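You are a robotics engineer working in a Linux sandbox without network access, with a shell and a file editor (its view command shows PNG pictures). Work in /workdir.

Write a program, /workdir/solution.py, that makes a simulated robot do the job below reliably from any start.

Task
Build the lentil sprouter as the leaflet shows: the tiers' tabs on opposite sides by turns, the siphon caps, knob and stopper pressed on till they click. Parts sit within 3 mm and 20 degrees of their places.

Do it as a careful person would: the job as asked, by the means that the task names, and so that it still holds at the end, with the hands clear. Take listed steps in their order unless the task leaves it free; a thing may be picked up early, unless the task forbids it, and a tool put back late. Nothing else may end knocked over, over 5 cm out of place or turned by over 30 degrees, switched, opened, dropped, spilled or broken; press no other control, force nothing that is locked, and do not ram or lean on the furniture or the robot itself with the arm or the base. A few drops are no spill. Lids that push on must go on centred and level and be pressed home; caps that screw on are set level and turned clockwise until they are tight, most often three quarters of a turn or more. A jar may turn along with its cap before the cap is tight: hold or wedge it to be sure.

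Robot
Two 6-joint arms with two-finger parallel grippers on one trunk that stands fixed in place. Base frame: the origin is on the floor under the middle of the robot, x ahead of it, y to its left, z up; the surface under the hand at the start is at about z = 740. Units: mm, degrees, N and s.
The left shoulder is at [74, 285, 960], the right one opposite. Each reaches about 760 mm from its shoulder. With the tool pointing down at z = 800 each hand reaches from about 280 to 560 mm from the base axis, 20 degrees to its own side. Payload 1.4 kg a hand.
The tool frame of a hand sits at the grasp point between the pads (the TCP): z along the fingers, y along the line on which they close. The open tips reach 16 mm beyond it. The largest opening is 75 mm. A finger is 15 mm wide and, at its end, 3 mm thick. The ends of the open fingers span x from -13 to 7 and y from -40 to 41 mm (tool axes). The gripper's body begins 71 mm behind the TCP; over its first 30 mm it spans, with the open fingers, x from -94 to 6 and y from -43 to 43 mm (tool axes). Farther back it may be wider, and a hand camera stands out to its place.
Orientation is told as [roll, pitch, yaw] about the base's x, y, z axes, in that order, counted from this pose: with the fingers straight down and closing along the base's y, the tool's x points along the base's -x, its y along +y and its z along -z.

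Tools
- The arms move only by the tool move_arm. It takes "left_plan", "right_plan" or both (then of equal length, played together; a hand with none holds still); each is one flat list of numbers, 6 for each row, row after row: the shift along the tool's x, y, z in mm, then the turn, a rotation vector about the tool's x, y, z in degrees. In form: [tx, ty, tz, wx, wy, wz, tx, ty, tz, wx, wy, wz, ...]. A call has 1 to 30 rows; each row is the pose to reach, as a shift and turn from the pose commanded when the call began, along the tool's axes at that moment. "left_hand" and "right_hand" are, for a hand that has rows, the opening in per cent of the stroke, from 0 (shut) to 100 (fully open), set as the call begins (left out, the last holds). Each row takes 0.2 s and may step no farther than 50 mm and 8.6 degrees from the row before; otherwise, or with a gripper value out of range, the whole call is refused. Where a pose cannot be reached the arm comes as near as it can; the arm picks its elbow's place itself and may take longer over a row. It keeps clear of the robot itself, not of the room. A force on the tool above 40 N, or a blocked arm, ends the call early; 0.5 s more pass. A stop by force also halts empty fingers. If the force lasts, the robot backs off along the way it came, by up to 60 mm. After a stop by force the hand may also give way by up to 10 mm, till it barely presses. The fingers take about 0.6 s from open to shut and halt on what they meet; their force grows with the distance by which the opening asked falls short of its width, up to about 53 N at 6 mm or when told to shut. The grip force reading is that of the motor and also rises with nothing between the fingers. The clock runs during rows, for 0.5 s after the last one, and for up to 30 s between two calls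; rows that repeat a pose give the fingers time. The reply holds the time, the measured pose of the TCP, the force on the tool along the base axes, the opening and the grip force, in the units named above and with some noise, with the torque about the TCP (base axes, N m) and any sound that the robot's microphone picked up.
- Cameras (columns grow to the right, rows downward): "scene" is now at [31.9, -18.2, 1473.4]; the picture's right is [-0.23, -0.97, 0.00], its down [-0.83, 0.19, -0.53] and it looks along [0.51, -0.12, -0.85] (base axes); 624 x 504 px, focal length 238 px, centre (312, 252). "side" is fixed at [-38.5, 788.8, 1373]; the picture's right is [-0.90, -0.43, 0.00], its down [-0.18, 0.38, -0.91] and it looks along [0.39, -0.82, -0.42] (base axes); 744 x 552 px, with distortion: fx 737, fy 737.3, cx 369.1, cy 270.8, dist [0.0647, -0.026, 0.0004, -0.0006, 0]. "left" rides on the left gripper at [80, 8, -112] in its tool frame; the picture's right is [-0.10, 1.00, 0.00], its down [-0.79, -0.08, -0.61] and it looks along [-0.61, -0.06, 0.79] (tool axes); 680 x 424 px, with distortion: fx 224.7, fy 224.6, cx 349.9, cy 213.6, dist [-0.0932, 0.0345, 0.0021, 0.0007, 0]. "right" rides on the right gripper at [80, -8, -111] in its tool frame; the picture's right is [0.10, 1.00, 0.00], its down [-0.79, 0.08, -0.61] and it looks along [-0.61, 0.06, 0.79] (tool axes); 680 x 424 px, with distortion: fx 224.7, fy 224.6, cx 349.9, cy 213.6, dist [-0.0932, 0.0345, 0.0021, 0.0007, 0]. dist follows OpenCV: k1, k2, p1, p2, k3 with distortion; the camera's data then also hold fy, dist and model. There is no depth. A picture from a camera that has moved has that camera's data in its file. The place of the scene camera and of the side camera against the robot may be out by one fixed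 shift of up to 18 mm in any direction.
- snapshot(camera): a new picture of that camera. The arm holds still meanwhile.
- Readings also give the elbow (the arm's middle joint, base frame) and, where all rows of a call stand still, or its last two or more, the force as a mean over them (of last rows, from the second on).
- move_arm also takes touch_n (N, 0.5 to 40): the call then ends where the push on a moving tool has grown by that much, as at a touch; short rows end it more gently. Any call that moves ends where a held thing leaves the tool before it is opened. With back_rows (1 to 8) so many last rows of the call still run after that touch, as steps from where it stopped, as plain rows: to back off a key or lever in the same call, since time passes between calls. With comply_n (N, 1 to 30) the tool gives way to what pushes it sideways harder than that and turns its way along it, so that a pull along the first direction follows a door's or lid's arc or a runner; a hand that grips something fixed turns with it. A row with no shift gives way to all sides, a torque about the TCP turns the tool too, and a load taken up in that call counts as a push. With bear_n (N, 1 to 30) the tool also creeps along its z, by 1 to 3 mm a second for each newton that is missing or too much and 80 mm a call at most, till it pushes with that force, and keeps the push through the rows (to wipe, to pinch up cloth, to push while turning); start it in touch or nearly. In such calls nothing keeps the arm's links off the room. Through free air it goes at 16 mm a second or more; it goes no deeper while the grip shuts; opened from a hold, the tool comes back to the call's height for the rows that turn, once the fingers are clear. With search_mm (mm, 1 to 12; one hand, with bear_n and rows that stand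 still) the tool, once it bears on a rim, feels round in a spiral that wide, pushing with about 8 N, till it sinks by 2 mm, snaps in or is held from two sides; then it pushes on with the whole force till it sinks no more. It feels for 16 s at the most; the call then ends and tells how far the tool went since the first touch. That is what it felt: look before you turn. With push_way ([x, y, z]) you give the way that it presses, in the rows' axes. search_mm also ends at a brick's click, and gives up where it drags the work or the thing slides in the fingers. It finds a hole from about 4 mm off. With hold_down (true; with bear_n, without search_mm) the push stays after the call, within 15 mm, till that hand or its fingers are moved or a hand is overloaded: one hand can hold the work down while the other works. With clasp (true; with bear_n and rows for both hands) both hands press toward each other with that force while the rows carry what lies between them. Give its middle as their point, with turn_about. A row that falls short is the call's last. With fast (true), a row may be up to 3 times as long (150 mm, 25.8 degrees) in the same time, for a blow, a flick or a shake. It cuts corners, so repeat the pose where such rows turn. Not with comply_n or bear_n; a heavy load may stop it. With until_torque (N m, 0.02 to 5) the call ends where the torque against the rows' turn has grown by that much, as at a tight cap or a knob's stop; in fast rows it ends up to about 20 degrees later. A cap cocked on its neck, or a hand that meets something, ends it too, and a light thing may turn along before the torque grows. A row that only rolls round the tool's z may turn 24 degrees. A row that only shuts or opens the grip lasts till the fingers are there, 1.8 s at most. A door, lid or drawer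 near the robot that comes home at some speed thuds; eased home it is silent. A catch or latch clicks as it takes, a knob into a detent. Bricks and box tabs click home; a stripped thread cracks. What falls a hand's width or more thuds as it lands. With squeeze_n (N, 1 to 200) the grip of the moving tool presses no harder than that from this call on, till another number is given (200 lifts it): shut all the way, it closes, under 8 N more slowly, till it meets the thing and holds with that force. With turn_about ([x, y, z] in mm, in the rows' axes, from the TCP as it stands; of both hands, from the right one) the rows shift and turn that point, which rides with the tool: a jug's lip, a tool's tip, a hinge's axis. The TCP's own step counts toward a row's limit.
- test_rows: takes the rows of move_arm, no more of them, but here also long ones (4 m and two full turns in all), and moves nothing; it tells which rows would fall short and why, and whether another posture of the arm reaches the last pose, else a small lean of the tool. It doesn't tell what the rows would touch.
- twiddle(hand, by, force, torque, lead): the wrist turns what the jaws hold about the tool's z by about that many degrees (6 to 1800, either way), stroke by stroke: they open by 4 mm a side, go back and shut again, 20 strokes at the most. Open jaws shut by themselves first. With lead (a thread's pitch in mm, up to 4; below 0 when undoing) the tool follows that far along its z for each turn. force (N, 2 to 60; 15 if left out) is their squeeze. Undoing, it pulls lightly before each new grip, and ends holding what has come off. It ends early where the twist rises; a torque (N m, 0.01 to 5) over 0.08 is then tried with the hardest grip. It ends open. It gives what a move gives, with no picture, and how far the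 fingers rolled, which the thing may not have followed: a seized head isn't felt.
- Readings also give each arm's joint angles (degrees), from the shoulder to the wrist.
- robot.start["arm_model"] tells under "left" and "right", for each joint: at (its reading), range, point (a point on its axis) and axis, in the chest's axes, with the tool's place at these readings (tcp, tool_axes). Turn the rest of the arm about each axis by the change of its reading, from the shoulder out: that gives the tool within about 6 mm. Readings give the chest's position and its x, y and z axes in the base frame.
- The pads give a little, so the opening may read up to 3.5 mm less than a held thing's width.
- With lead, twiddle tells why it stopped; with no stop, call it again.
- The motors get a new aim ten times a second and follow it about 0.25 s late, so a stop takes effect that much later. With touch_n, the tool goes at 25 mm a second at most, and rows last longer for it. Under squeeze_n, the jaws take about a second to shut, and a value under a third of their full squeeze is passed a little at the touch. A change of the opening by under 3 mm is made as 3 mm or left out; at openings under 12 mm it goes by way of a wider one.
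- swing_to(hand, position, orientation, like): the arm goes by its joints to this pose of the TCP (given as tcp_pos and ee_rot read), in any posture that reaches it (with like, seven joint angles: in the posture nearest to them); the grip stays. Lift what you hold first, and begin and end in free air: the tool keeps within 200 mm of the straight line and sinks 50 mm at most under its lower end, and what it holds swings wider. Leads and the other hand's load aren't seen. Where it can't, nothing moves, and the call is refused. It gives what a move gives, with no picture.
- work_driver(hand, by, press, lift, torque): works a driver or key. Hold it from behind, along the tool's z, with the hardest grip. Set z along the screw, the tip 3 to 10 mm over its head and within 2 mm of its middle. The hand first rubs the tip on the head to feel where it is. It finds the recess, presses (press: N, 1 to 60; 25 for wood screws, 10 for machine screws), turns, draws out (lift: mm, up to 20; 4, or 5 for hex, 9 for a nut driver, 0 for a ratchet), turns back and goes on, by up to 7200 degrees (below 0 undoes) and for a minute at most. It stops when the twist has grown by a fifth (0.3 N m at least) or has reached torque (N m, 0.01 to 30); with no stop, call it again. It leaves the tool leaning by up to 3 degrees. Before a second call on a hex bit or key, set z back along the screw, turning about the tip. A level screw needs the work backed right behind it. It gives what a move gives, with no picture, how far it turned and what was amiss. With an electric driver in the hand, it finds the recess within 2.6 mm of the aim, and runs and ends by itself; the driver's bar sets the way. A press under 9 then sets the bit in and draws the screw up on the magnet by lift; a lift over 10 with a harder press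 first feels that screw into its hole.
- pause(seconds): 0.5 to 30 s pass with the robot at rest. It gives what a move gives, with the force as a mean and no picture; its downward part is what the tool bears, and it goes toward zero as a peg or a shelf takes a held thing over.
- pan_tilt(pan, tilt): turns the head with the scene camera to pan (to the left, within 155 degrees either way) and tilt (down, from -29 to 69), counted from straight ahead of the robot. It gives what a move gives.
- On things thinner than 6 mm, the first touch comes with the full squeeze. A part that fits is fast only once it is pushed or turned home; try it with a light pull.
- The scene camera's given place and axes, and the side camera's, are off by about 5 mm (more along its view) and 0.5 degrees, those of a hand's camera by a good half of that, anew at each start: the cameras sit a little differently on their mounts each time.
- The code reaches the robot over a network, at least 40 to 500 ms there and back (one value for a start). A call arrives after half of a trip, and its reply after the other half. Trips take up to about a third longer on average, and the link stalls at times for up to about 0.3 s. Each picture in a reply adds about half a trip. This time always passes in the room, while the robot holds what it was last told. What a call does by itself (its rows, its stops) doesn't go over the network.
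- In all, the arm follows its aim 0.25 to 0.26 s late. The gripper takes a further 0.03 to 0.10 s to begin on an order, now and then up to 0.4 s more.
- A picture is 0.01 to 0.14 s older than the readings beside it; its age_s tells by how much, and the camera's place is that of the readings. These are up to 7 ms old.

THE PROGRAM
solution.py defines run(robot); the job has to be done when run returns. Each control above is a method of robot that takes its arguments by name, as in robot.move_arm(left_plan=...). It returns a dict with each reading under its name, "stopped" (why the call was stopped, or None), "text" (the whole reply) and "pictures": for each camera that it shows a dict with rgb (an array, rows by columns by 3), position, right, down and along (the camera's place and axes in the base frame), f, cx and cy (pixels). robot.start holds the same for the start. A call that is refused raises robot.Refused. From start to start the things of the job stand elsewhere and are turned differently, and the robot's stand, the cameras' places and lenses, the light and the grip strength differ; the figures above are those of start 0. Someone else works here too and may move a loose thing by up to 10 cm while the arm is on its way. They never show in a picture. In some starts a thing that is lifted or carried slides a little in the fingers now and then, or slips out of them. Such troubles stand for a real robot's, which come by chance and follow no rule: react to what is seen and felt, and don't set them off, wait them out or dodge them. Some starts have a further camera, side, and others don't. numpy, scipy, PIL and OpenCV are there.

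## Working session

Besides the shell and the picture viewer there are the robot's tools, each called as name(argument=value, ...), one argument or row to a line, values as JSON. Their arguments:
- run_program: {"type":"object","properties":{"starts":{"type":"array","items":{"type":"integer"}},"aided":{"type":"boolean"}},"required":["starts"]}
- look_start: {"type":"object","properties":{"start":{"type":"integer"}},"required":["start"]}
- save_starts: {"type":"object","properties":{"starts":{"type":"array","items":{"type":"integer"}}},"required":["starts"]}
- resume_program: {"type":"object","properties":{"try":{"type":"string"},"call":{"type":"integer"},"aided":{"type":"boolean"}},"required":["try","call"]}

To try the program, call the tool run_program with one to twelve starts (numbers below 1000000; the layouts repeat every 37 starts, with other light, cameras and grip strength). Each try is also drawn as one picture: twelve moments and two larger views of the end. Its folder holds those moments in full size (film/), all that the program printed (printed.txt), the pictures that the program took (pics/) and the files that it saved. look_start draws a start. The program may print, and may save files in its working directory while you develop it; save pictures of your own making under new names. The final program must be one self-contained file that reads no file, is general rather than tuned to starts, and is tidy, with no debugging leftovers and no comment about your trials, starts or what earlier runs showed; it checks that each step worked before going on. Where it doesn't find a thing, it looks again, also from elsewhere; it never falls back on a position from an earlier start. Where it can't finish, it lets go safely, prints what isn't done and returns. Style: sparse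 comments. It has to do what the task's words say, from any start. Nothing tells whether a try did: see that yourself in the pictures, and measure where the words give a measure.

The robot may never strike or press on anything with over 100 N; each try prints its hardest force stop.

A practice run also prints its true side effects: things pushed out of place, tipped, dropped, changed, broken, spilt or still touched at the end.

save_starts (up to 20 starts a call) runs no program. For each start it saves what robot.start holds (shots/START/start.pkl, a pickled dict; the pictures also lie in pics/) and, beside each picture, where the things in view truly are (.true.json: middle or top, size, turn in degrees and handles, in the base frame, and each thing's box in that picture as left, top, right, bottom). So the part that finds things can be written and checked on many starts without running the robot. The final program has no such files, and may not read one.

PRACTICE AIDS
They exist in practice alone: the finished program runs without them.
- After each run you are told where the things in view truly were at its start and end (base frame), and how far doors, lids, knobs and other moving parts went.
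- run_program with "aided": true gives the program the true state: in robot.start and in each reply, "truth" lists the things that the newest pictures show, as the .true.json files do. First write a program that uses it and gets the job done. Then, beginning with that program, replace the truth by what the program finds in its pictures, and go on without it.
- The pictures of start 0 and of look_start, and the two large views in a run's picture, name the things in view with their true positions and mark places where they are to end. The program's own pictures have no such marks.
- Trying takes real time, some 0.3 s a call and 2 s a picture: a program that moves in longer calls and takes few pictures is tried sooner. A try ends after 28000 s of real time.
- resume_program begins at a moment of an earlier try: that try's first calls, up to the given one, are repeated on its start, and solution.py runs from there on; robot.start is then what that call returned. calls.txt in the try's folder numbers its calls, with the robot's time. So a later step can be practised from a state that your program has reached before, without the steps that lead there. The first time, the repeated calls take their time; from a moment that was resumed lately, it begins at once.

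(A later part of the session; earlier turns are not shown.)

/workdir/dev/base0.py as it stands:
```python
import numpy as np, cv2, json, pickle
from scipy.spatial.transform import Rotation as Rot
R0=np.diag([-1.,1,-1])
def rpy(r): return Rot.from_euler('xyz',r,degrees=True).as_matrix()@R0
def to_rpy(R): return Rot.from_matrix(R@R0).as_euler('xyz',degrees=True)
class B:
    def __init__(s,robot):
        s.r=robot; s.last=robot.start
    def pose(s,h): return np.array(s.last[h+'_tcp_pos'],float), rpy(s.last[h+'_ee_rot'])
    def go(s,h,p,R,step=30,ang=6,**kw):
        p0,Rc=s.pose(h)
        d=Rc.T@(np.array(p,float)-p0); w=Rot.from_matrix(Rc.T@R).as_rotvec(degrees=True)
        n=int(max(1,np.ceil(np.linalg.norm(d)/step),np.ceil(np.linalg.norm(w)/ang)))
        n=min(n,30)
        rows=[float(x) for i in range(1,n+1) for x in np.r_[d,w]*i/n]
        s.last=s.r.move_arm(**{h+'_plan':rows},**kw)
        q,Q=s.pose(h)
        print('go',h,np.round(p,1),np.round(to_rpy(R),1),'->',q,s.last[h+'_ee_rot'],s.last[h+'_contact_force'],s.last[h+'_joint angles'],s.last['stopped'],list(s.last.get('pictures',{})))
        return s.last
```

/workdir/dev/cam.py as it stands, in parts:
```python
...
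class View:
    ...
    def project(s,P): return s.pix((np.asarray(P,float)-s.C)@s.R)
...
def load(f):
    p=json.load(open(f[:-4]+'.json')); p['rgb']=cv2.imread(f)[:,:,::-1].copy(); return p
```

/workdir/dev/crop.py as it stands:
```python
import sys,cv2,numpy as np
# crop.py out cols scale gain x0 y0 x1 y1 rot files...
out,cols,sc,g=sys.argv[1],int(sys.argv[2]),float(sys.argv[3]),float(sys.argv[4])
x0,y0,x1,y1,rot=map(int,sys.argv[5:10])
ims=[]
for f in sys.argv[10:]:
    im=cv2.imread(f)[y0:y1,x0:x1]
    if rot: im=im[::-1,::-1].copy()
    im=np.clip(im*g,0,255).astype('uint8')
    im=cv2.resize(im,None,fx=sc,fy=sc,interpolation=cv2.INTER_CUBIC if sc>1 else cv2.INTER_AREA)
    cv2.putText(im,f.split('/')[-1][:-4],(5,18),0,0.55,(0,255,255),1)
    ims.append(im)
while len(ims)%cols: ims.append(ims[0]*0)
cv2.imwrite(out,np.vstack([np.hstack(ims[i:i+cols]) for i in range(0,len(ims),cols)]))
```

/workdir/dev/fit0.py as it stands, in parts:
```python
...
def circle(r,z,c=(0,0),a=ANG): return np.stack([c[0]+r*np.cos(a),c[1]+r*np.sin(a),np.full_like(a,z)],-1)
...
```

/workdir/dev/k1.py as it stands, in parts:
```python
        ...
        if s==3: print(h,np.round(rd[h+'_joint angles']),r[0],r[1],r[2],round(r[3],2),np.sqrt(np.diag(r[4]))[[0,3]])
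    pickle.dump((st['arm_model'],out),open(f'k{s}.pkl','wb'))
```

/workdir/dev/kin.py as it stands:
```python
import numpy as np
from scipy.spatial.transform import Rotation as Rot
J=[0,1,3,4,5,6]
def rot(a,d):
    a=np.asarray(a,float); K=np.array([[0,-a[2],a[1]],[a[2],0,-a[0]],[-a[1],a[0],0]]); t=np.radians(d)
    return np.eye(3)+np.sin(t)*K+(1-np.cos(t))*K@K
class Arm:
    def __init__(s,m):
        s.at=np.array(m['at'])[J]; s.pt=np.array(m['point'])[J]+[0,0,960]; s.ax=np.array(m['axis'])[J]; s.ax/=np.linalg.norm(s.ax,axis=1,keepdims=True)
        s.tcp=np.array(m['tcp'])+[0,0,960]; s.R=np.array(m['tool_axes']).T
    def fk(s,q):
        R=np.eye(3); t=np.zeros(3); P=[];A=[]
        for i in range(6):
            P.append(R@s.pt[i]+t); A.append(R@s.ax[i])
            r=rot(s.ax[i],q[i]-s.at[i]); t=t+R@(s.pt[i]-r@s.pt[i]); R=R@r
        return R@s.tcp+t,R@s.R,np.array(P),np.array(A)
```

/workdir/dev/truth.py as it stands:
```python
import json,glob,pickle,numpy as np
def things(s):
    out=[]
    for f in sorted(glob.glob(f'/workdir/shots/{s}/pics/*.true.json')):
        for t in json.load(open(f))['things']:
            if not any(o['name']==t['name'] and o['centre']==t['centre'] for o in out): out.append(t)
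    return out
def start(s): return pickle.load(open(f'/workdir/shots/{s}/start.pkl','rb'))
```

```bash
cd /workdir/dev; cat > k2.py <<'E'
from kin import *
import pickle
np.set_printoptions(precision=2,suppress=True,linewidth=220)
def rows(A,q,R0,C0,sets,prev):
    p,R,P,X=A.fk(q); cols=[]
    def turn(a,pt): return np.r_[np.radians(np.cross(a,C0-pt)),a]
    S=[turn(X[i],P[i]) for i in range(6)]
    cols+=[(s,2) for s in S]
    cols+=[(np.r_[R[:,i],0,0,0],2.5) for i in range(3)]+[(np.r_[0,0,0,R[:,i]],0.3) for i in range(3)]
    if 'sag' in sets:
        ms=[(P[1]+P[2])/2,(P[2]+P[3])/2,P[4],(P[5]+p)/2]; w=[1.3,1.0,0.5,0.8]
        for i in range(1,6):
            tq=sum(wk*9.81*np.cross((m-P[i])/1000,[0,0,-1])@X[i] for k,(m,wk) in enumerate(zip(ms,w)) if k>=min(i-1,3))
            cols.append((S[i]*tq,0.5 if i<3 else 2))
            if 'sign' in sets: cols.append((S[i]*np.tanh(tq/0.1),0.5))
    if 'gain' in sets:
        for i in range(6): cols.append((S[i]*np.radians(q[i]-A.at[i]),1))
    if 'quad' in sets:
        for i in range(6): cols.append((S[i]*np.radians(q[i]-A.at[i])**2,1))
    if 'play' in sets:
        for i in range(6): cols.append((S[i]*np.tanh((q[i]-prev[i])/0.5),0.5))
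    if 'base' in sets:
        for i in range(3): cols+= [(np.r_[np.eye(3)[i],0,0,0],3),(turn(np.eye(3)[i],P[0]),0.5)]
    if 'geo' in sets:
        for i in range(6):
            a=np.cross(X[i],X[i+1]) if i<5 else R[:,0]
            if np.linalg.norm(a)<0.1: a=P[i+1]-P[i]
            a=a/np.linalg.norm(a); cols+=[(turn(a,P[i]),0.3),(np.r_[a,0,0,0],1.5),(np.r_[X[i],0,0,0],1.5),(turn(np.cross(a,X[i]),P[i]),0.3)]
    return np.array([c for c,_ in cols]).T,np.array([s for _,s in cols])
for s in (3,10,5):
  m,out=pickle.load(open(f'k{s}.pkl','rb'))
  for h in ('right','left'):
    A=Arm(m[h])
    for sets in ([],['sag'],['sag','sign'],['gain'],['play'],['base'],['geo'],['sag','gain','quad'],['sag','play'],['sag','gain','play','geo','base']):
        Hs=[];ys=[];Ws=[];prev=A.at;good=[]
        for hh,rd,r in out:
            if hh!=h: continue
            q=np.array(rd[h+'_joint angles'])[J]
            H,sd=rows(A,q,r[5],r[6],sets,prev); prev=q
            if r[2]<2: continue
            cov=r[4]*0.5+np.diag([.4]*3+[.08]*3)**2
            Hs.append(H);ys.append(np.r_[r[0],r[1]]);Ws.append(np.linalg.cholesky(np.linalg.inv(cov)).T); good.append(r[2]>=4)
        def solve(ix):
            M=np.vstack([Ws[i]@Hs[i] for i in ix]+[np.diag(1/sd)]); y=np.concatenate([Ws[i]@ys[i] for i in ix]+[sd*0]); return np.linalg.lstsq(M,y,rcond=None)[0]
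        n=len(Hs); x=solve(range(n))
        e=np.array([ys[i]-Hs[i]@solve([j for j in range(n) if j!=i]) for i in range(n) if good[i]])
        print(s,h,sets,'loo',np.sqrt((e**2).mean(0)), x[:17] if sets in([],['sag']) else (x[12:18] if len(sets)==1 and h=='right' else ''))
    if h=='left' or s!=3: pass
E
python3 k2.py | grep -v "left \[.[a-z]*.[],]" 
```

```text
3 right [] loo [2.09 2.87 2.12 0.42 0.37 0.35] [-1.05  0.57  0.25  0.8  -0.96 -1.17  2.51  0.32 -2.46 -0.2  -0.22 -0.05]
3 right ['sag'] loo [2.15 2.86 2.06 0.4  0.37 0.36] [-1.06  1.54  0.22  0.84 -0.92 -1.18  3.72  0.27 -2.53 -0.25 -0.32 -0.05 -0.1  -0.08  0.36 -0.77  0.59]
3 right ['sag', 'sign'] loo [2.16 2.84 2.03 0.38 0.38 0.35] 
3 right ['gain'] loo [2.11 2.6  2.06 0.4  0.38 0.37] [-0.44 -0.91 -0.2  -0.2   0.51 -0.21]
3 right ['play'] loo [2.11 2.7  2.01 0.42 0.4  0.34] [-0.13 -0.08 -0.01 -0.01  0.04 -0.06]
3 right ['base'] loo [1.84 2.22 1.78 0.19 0.26 0.31] [ 7.39 -0.34 -3.06 -1.37 -7.55 -0.03]
3 right ['geo'] loo [2.18 2.82 1.8  0.36 0.42 0.31] [ 0.97  0.8  -0.7  -0.01 -0.18 -1.14]
3 right ['sag', 'gain', 'quad'] loo [2.05 2.74 1.99 0.41 0.41 0.4 ] 
3 right ['sag', 'play'] loo [2.19 2.7  2.04 0.41 0.38 0.34] 
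3 right ['sag', 'gain', 'play', 'geo', 'base'] loo [1.84 2.34 1.43 0.21 0.31 0.28] 
3 left [] loo [2.01 1.36 2.83 0.44 0.53 0.21] [ 1.07  0.27  0.04 -0.63  3.   -1.03  3.34  1.72 -1.8   0.06  0.09 -0.02]
10 right [] loo [1.52 1.97 1.31 0.42 0.21 0.25] [-0.82  1.05 -0.89  1.87 -0.97 -2.8  -1.57 -2.21  1.48 -0.31 -0.26  0.05]
10 right ['sag'] loo [1.53 1.86 1.05 0.4  0.33 0.28] [-0.81  2.09 -1.8   1.98 -0.91 -2.82 -0.3  -2.26  1.88 -0.37 -0.35  0.07 -0.11  0.09  0.38 -0.64 -0.58]
10 right ['sag', 'sign'] loo [1.52 1.87 0.97 0.41 0.32 0.29] 
10 right ['gain'] loo [1.64 1.52 1.1  0.39 0.33 0.26] [-0.66 -0.89 -0.02 -0.24  0.29 -0.21]
10 right ['play'] loo [1.39 1.7  1.2  0.42 0.25 0.19] [-0.18 -0.1  -0.01 -0.02  0.03 -0.04]
10 right ['base'] loo [1.61 1.69 0.79 0.2  0.23 0.27] [ 9.08 -0.01 -0.86 -1.06 -7.46 -0.02]
10 right ['geo'] loo [1.7  2.48 0.87 0.32 0.24 0.28] [ 0.91 -1.39 -2.84  0.08 -0.02 -0.08]
10 right ['sag', 'gain', 'quad'] loo [1.59 1.54 1.07 0.42 0.31 0.27] 
10 right ['sag', 'play'] loo [1.4  1.66 1.02 0.4  0.33 0.2 ] 
10 right ['sag', 'gain', 'play', 'geo', 'base'] loo [1.53 1.83 0.86 0.21 0.25 0.18] 
10 left [] loo [2.29 4.08 5.72 0.29 0.62 0.38] [-0.29  1.91 -1.18  2.43  3.23 -1.97 -3.97  1.23 -3.38  0.62  0.41 -0.  ]
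5 right [] loo [1.98 1.99 1.67 0.34 0.32 0.28] [ 0.05 -0.5   1.36 -1.05  0.72  1.17 -0.31  0.17 -5.2  -0.1  -0.13  0.05]
5 right ['sag'] loo [2.03 2.01 1.68 0.35 0.32 0.29] [ 0.04 -0.74  1.44 -1.16  0.72  1.16 -0.45  0.27 -5.23 -0.09 -0.07  0.04  0.03 -0.    0.1  -0.45 -0.69]
5 right ['sag', 'sign'] loo [2.02 2.02 1.67 0.35 0.32 0.28] 
5 right ['gain'] loo [1.97 2.01 1.64 0.36 0.32 0.24] [ 0.11  0.02 -0.13 -0.06  0.45 -0.24]
5 right ['play'] loo [2.02 1.95 1.64 0.34 0.33 0.29] [-0.03 -0.03 -0.03  0.    0.06 -0.05]
5 right ['base'] loo [1.82 1.97 1.6  0.17 0.25 0.26] [-0.12  0.05 -1.52 -1.39 -4.58  0.01]
5 right ['geo'] loo [1.79 1.96 1.41 0.36 0.33 0.26] [ 0.35  3.89 -2.45 -0.08 -0.07  0.03]
5 right ['sag', 'gain', 'quad'] loo [1.94 1.99 1.65 0.38 0.34 0.25] 
5 right ['sag', 'play'] loo [2.06 1.98 1.62 0.36 0.33 0.29] 
5 right ['sag', 'gain', 'play', 'geo', 'base'] loo [1.76 1.95 1.48 0.19 0.31 0.22] 
5 left [] loo [2.3  2.3  2.79 0.46 0.65 0.6 ] [-0.48 -0.36  1.41 -1.28 -0.63  2.26 -0.41  1.11 -1.35  0.05 -0.26 -0.1 ]
```

```bash
cd /workdir/dev
P=../runs/005_start3/pics; python3 crop.py a.png 2 2.2 2.2 130 150 570 424 1 $P/0{90,93,96}_right.png $P/100_right.png; python3 -c "
from cam import *
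v=View(load('$P/091_side.png')); print(v.project([400,-200,880]))"; python3 crop.py b.png 2 3 2.2 270 0 600 260 0 $P/091_side.png $P/101_side.png
```

```text
[316.7863423  258.22202519]
```

View /workdir/dev/a.png

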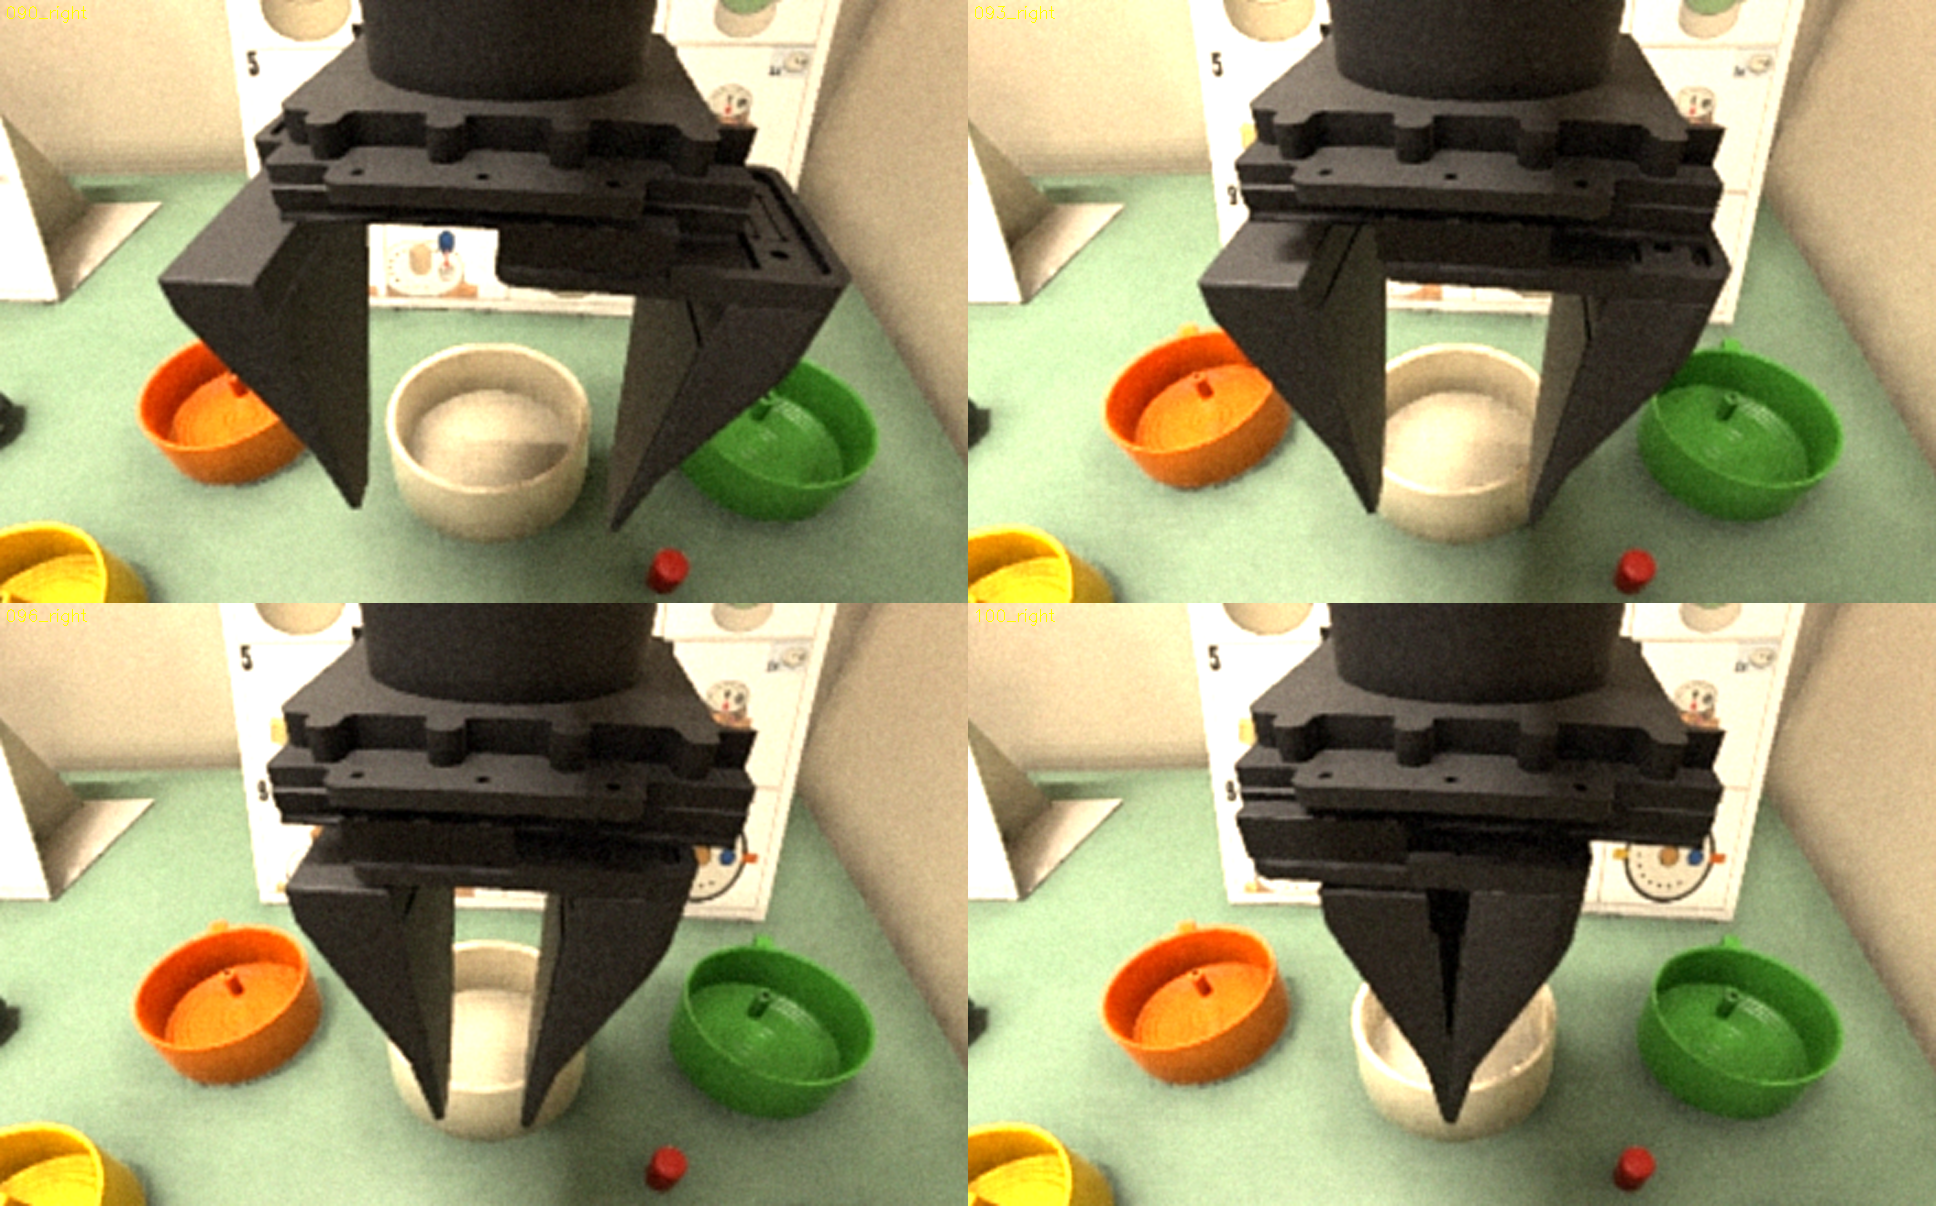

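View /workdir/dev/b.png

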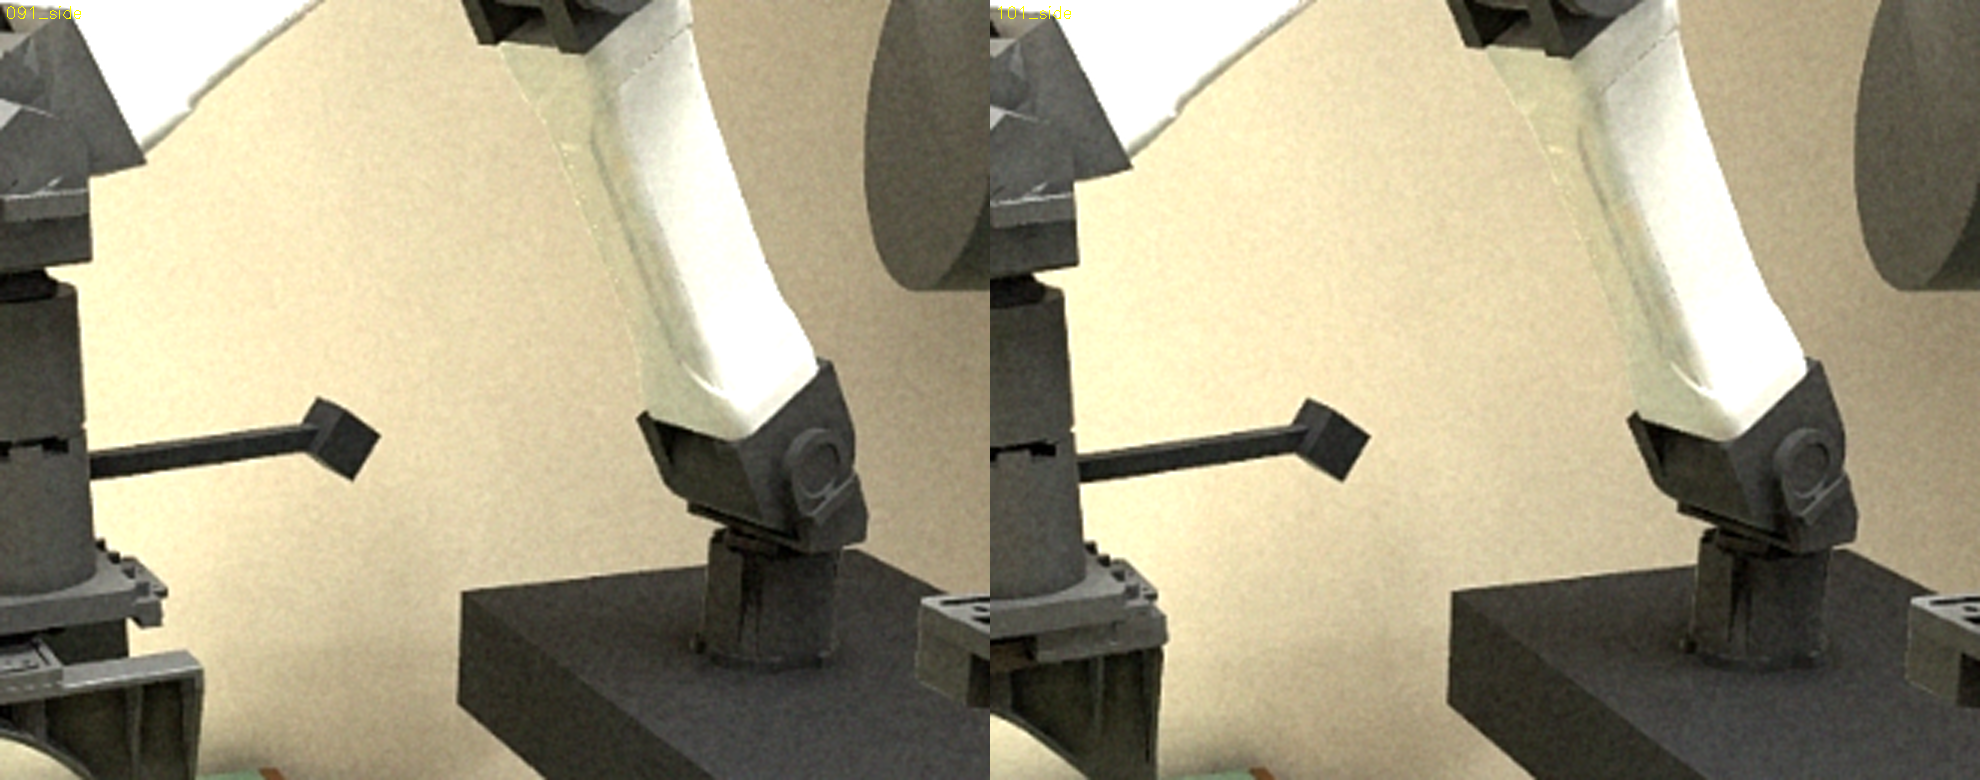

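```bash
cd /workdir/dev; cat > g2.py <<'E'
from cam import *; from truth import *
from base0 import rpy
import pickle
def grid(v,p,R,ax,lo,hi,fix,sc=4,gain=2.2,st=10):
    # rectify onto a tool plane
    a=np.arange(lo[0],hi[0],1/sc); b=np.arange(lo[1],hi[1],1/sc); A,B=np.meshgrid(a,b)
    P=np.zeros(A.shape+(3,)); P[...,ax[0]]=A; P[...,ax[1]]=B; P[...,3-sum(ax)]=fix
    uv=v.project(P@R.T+p).astype('float32')
    im=np.clip(cv2.remap(v.img,uv[...,0],uv[...,1],cv2.INTER_CUBIC)[:,:,::-1]*gain,0,255).astype('uint8').copy()
    for x in range(lo[0],hi[0],st):
        for y in range(lo[1],hi[1],st): cv2.circle(im,((x-lo[0])*sc,(y-lo[1])*sc),2 if x and y else 3,(0,0,255) if x and y else (255,0,0),-1)
        if x%20==0: cv2.putText(im,str(x),((x-lo[0])*sc-10,15),0,0.45,(0,200,0),1)
    for y in range(lo[1],hi[1],20): cv2.putText(im,str(y),(0,(y-lo[1])*sc+5),0,0.45,(0,200,0),1)
    return im
d=start(5); v=View(d['pictures']['side'])
a=grid(v,np.array(d['left_tcp_pos']),rpy(d['left_ee_rot']),(0,2),(-140,-180),(120,40),40)
st,log=pickle.load(open('../runs/005_start3/log.pkl','rb'))
rd,sn=log[-3]; v=View(sn['pictures']['right'])
b=grid(v,np.array(rd['right_tcp_pos']),rpy(rd['right_ee_rot']),(1,2),(-70,-80),(70,30),6,8)
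cv2.imwrite('a.png',np.hstack([a,b]))
for rd,sn in log[-4:]:
    v=View(sn['pictures']['right']);p,R=np.array(rd['right_tcp_pos']),rpy(rd['right_ee_rot']); print((v.C-p)@R,(R.T@v.R).round(4).tolist(),rd['right_finger_gap'])
v=View(st['pictures']['left']);p,R=np.array(st['left_tcp_pos']),rpy(st['left_ee_rot']); print((v.C-p)@R,(R.T@v.R).round(4).tolist())
for s in range(1,7):
  st=start(s)
  for h in ('left','right'):
    v=View(st['pictures'][h]);m=st['arm_model'][h];p,R=np.array(m['tcp'])+[0,0,960],np.array(m['tool_axes']).T; print(s,h,((v.C-p)@R).round(1),(R.T@v.R).round(3).tolist(),v.f,v.c,v.k)
E
python3 g2.py
```

```text
[  79.97373274   -7.56927066 -111.14638192] [[0.097, -0.787, -0.6093], [0.9953, 0.0756, 0.0607], [-0.0017, -0.6123, 0.7906]] 75.0
[  80.10869411   -7.92675088 -110.93535842] [[0.0985, -0.7866, -0.6096], [0.9951, 0.0769, 0.0616], [-0.0016, -0.6127, 0.7903]] 45.0
[  79.76228536   -7.8675407  -111.15763418] [[0.0979, -0.7874, -0.6086], [0.9952, 0.0757, 0.0622], [-0.0029, -0.6117, 0.7911]] 22.9
[  79.75624957   -7.86920941 -111.11861319] [[0.0978, -0.7871, -0.6091], [0.9952, 0.0757, 0.0619], [-0.0026, -0.6122, 0.7907]] 0.0
[  80.04304258    7.71860476 -111.82063529] [[-0.0969, -0.7866, -0.6098], [0.9953, -0.0775, -0.0582], [-0.0014, -0.6125, 0.7904]]
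1 left [  80.7    7.9 -111.7] [[-0.096, -0.787, -0.609], [0.995, -0.075, -0.06], [0.001, -0.612, 0.791]] [224.7 224.6] [349.9 213.6] [-0.0932  0.0345  0.0021  0.0007  0.    ]
1 right [  80.1   -7.6 -110.8] [[0.099, -0.787, -0.609], [0.995, 0.079, 0.059], [0.001, -0.612, 0.791]] [224.7 224.6] [349.9 213.6] [-0.0932  0.0345  0.0021  0.0007  0.    ]
2 left [  80.2    7.7 -112.3] [[-0.098, -0.787, -0.609], [0.995, -0.078, -0.06], [-0.001, -0.612, 0.791]] [224.7 224.6] [349.9 213.6] [-0.0932  0.0345  0.0021  0.0007  0.    ]
2 right [  79.9   -7.8 -111. ] [[0.097, -0.787, -0.609], [0.995, 0.076, 0.06], [-0.001, -0.612, 0.791]] [224.7 224.6] [349.9 213.6] [-0.0932  0.0345  0.0021  0.0007  0.    ]
3 left [  80.     7.6 -112.1] [[-0.097, -0.787, -0.61], [0.995, -0.078, -0.057], [-0.002, -0.612, 0.791]] [224.7 224.6] [349.9 213.6] [-0.0932  0.0345  0.0021  0.0007  0.    ]
3 right [  79.9   -7.8 -111.1] [[0.098, -0.787, -0.609], [0.995, 0.076, 0.062], [-0.002, -0.613, 0.79]] [224.7 224.6] [349.9 213.6] [-0.0932  0.0345  0.0021  0.0007  0.    ]
4 left [  79.8    7.8 -112.3] [[-0.099, -0.787, -0.608], [0.995, -0.078, -0.061], [0.001, -0.611, 0.791]] [224.7 224.6] [349.9 213.6] [-0.0932  0.0345  0.0021  0.0007  0.    ]
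4 right [  80.2   -8.  -110.9] [[0.096, -0.788, -0.609], [0.995, 0.076, 0.058], [0.0, -0.611, 0.791]] [224.7 224.6] [349.9 213.6] [-0.0932  0.0345  0.0021  0.0007  0.    ]
5 left [  80.     7.8 -112.3] [[-0.098, -0.788, -0.608], [0.995, -0.078, -0.061], [0.001, -0.611, 0.791]] [224.7 224.6] [349.9 213.6] [-0.0932  0.0345  0.0021  0.0007  0.    ]
5 right [  79.9   -7.6 -111. ] [[0.097, -0.788, -0.608], [0.995, 0.077, 0.059], [0.0, -0.611, 0.792]] [224.7 224.6] [349.9 213.6] [-0.0932  0.0345  0.0021  0.0007  0.    ]
6 left [  80.     7.8 -112.2] [[-0.097, -0.787, -0.609], [0.995, -0.077, -0.06], [0.0, -0.612, 0.791]] [224.7 224.6] [349.9 213.6] [-0.0932  0.0345  0.0021  0.0007  0.    ]
6 right [  80.1   -7.9 -111.2] [[0.097, -0.787, -0.609], [0.995, 0.077, 0.059], [0.0, -0.612, 0.791]] [224.7 224.6] [349.9 213.6] [-0.0932  0.0345  0.0021  0.0007  0.    ]
```

View /workdir/dev/a.png

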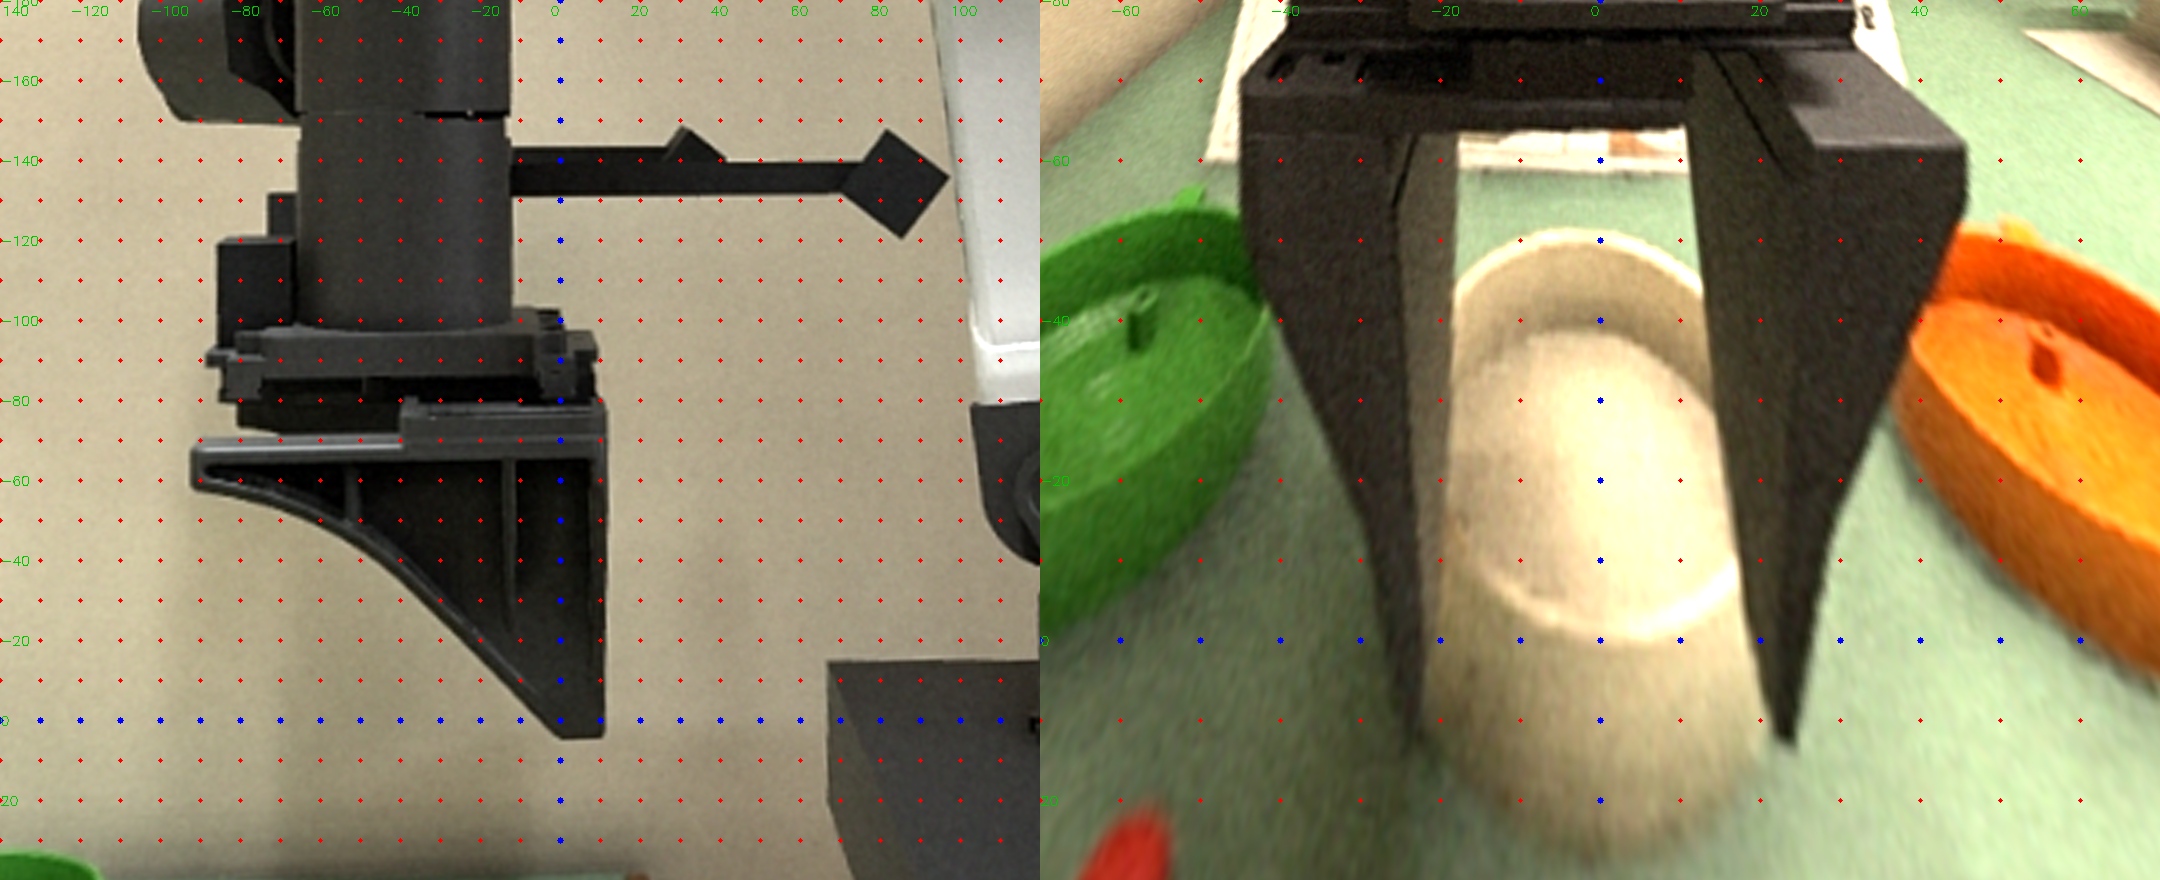

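```bash
cd /workdir
cat dev/base0.py > solution.py; cat >> solution.py <<'E'
import sys
def run(robot):
    sys.stdout=open('out.txt','w')
    np.set_printoptions(precision=1,suppress=True,linewidth=200)
    b=B(robot); h='right'
    b.go('left',[250,330,1000],rpy([0,0,0]))
    b.go(h,[400,-200,900],rpy([0,0,0]))
    cmd=np.array([400,-200,900.]); R=rpy([0,0,0])
    def mv(d,n=1,hold=0,tag='',**kw):
        nonlocal cmd
        dd=R.T@np.array(d,float); cmd=cmd+d
        rows=[float(x) for i in list(range(1,n+1))+[n]*hold for x in np.r_[dd*i/n,0,0,0]]
        r=robot.move_arm(right_plan=rows,**kw)
        print(tag,d,n,hold,'cmd',cmd,'err',np.array(r['right_tcp_pos'])-cmd,r['right_ee_rot'],r['right_contact_force'],r['time_s'],r['stopped'])
    for i in range(4): mv([0,0,0])
    mv([0,0,0],10)
    for ax in range(3):
        e=np.eye(3)[ax]
        for i in range(7): mv(e*0.5)
        for i in range(9): mv(-e*0.5)
    for k in range(2):
        mv([0,0,-20],4); mv([0,0,0]); mv([0,0,-10],5); mv([0,0,-5],5); mv([0,0,-5],5,touch_n=5);mv([0,0,-5],5,touch_n=5); mv([0,0,45],3); mv([0,0,0],5)
    mv([0,0,-20],4,3);mv([20,0,0],4,3);mv([0,20,0],4,3);mv([-20,-20,20],4,3)
    mv([0,0,-100],4); 
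    for i in range(3): mv([0,0,0],3)
    sys.stdout.flush()
E
```

```text
(no output)
```

run_program(
  starts=[3],
)

```text
start 3: the program ran to its end; ended at 81 s after 79 calls; force stops 0; side effects: none; picture: runs/007_start3/film.png
truly, at the start (base frame, mm): sprouter catch bowl middle [508.0, -189.0, 765.0], turned -89.0 degrees; green sprouting tier middle [540.0, -360.0, 761.0], turned -9.0 degrees; yellow sprouting tier middle [367.0, 39.0, 761.0], turned 49.0 degrees; orange sprouting tier middle [533.0, -13.0, 761.0], turned 29.0 degrees; sprouter lid middle [366.0, -381.0, 752.0], turned -69.0 degrees; siphon cap middle [368.0, -132.0, 749.0], turned -97.0 degrees; siphon cap middle [341.0, -223.0, 749.0], turned -52.0 degrees; siphon cap middle [436.0, -291.0, 751.0], turned -102.0 degrees; wooden lid knob middle [287.0, -79.0, 754.0], turned 59.0 degrees; filler stopper middle [285.0, -168.0, 752.0], turned 62.0 degrees; vent cap middle [307.0, 188.0, 748.0], turned -89.0 degrees; stuffer crosshead middle [402.0, 250.0, 751.0], turned -85.0 degrees; hand wheel middle [497.0, 186.0, 752.0], turned -89.0 degrees; wing nut middle [310.0, 328.0, 750.0], turned -59.0 degrees; stuffer piston middle [541.0, 282.0, 822.0], turned -149.0 degrees; wing nut middle [309.0, 413.0, 750.0], turned -119.0 degrees
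truly, at the end (base frame, mm): sprouter catch bowl middle [508.0, -189.0, 765.0], turned -89.0 degrees; green sprouting tier middle [540.0, -360.0, 761.0], turned -9.0 degrees; yellow sprouting tier middle [367.0, 39.0, 761.0], turned 49.0 degrees; orange sprouting tier middle [533.0, -13.0, 761.0], turned 29.0 degrees; sprouter lid middle [366.0, -381.0, 752.0], turned -69.0 degrees; siphon cap middle [368.0, -132.0, 749.0], turned -97.0 degrees; siphon cap middle [341.0, -223.0, 749.0], turned -52.0 degrees; siphon cap middle [436.0, -291.0, 751.0], turned -102.0 degrees; wooden lid knob middle [287.0, -79.0, 754.0], turned 59.0 degrees; filler stopper middle [285.0, -168.0, 752.0], turned 62.0 degrees; wing nut middle [310.0, 328.0, 750.0], turned -59.0 degrees; wing nut middle [309.0, 413.0, 750.0], turned -119.0 degrees; vent cap middle [307.0, 188.0, 748.0], turned -89.0 degrees; stuffer crosshead middle [402.0, 250.0, 751.0], turned -85.0 degrees; stuffing nozzle middle [339.0, 514.0, 751.0], turned -89.0 degrees; leaflet middle [757.0, -185.0, 873.0], turned -89.0 degrees
```

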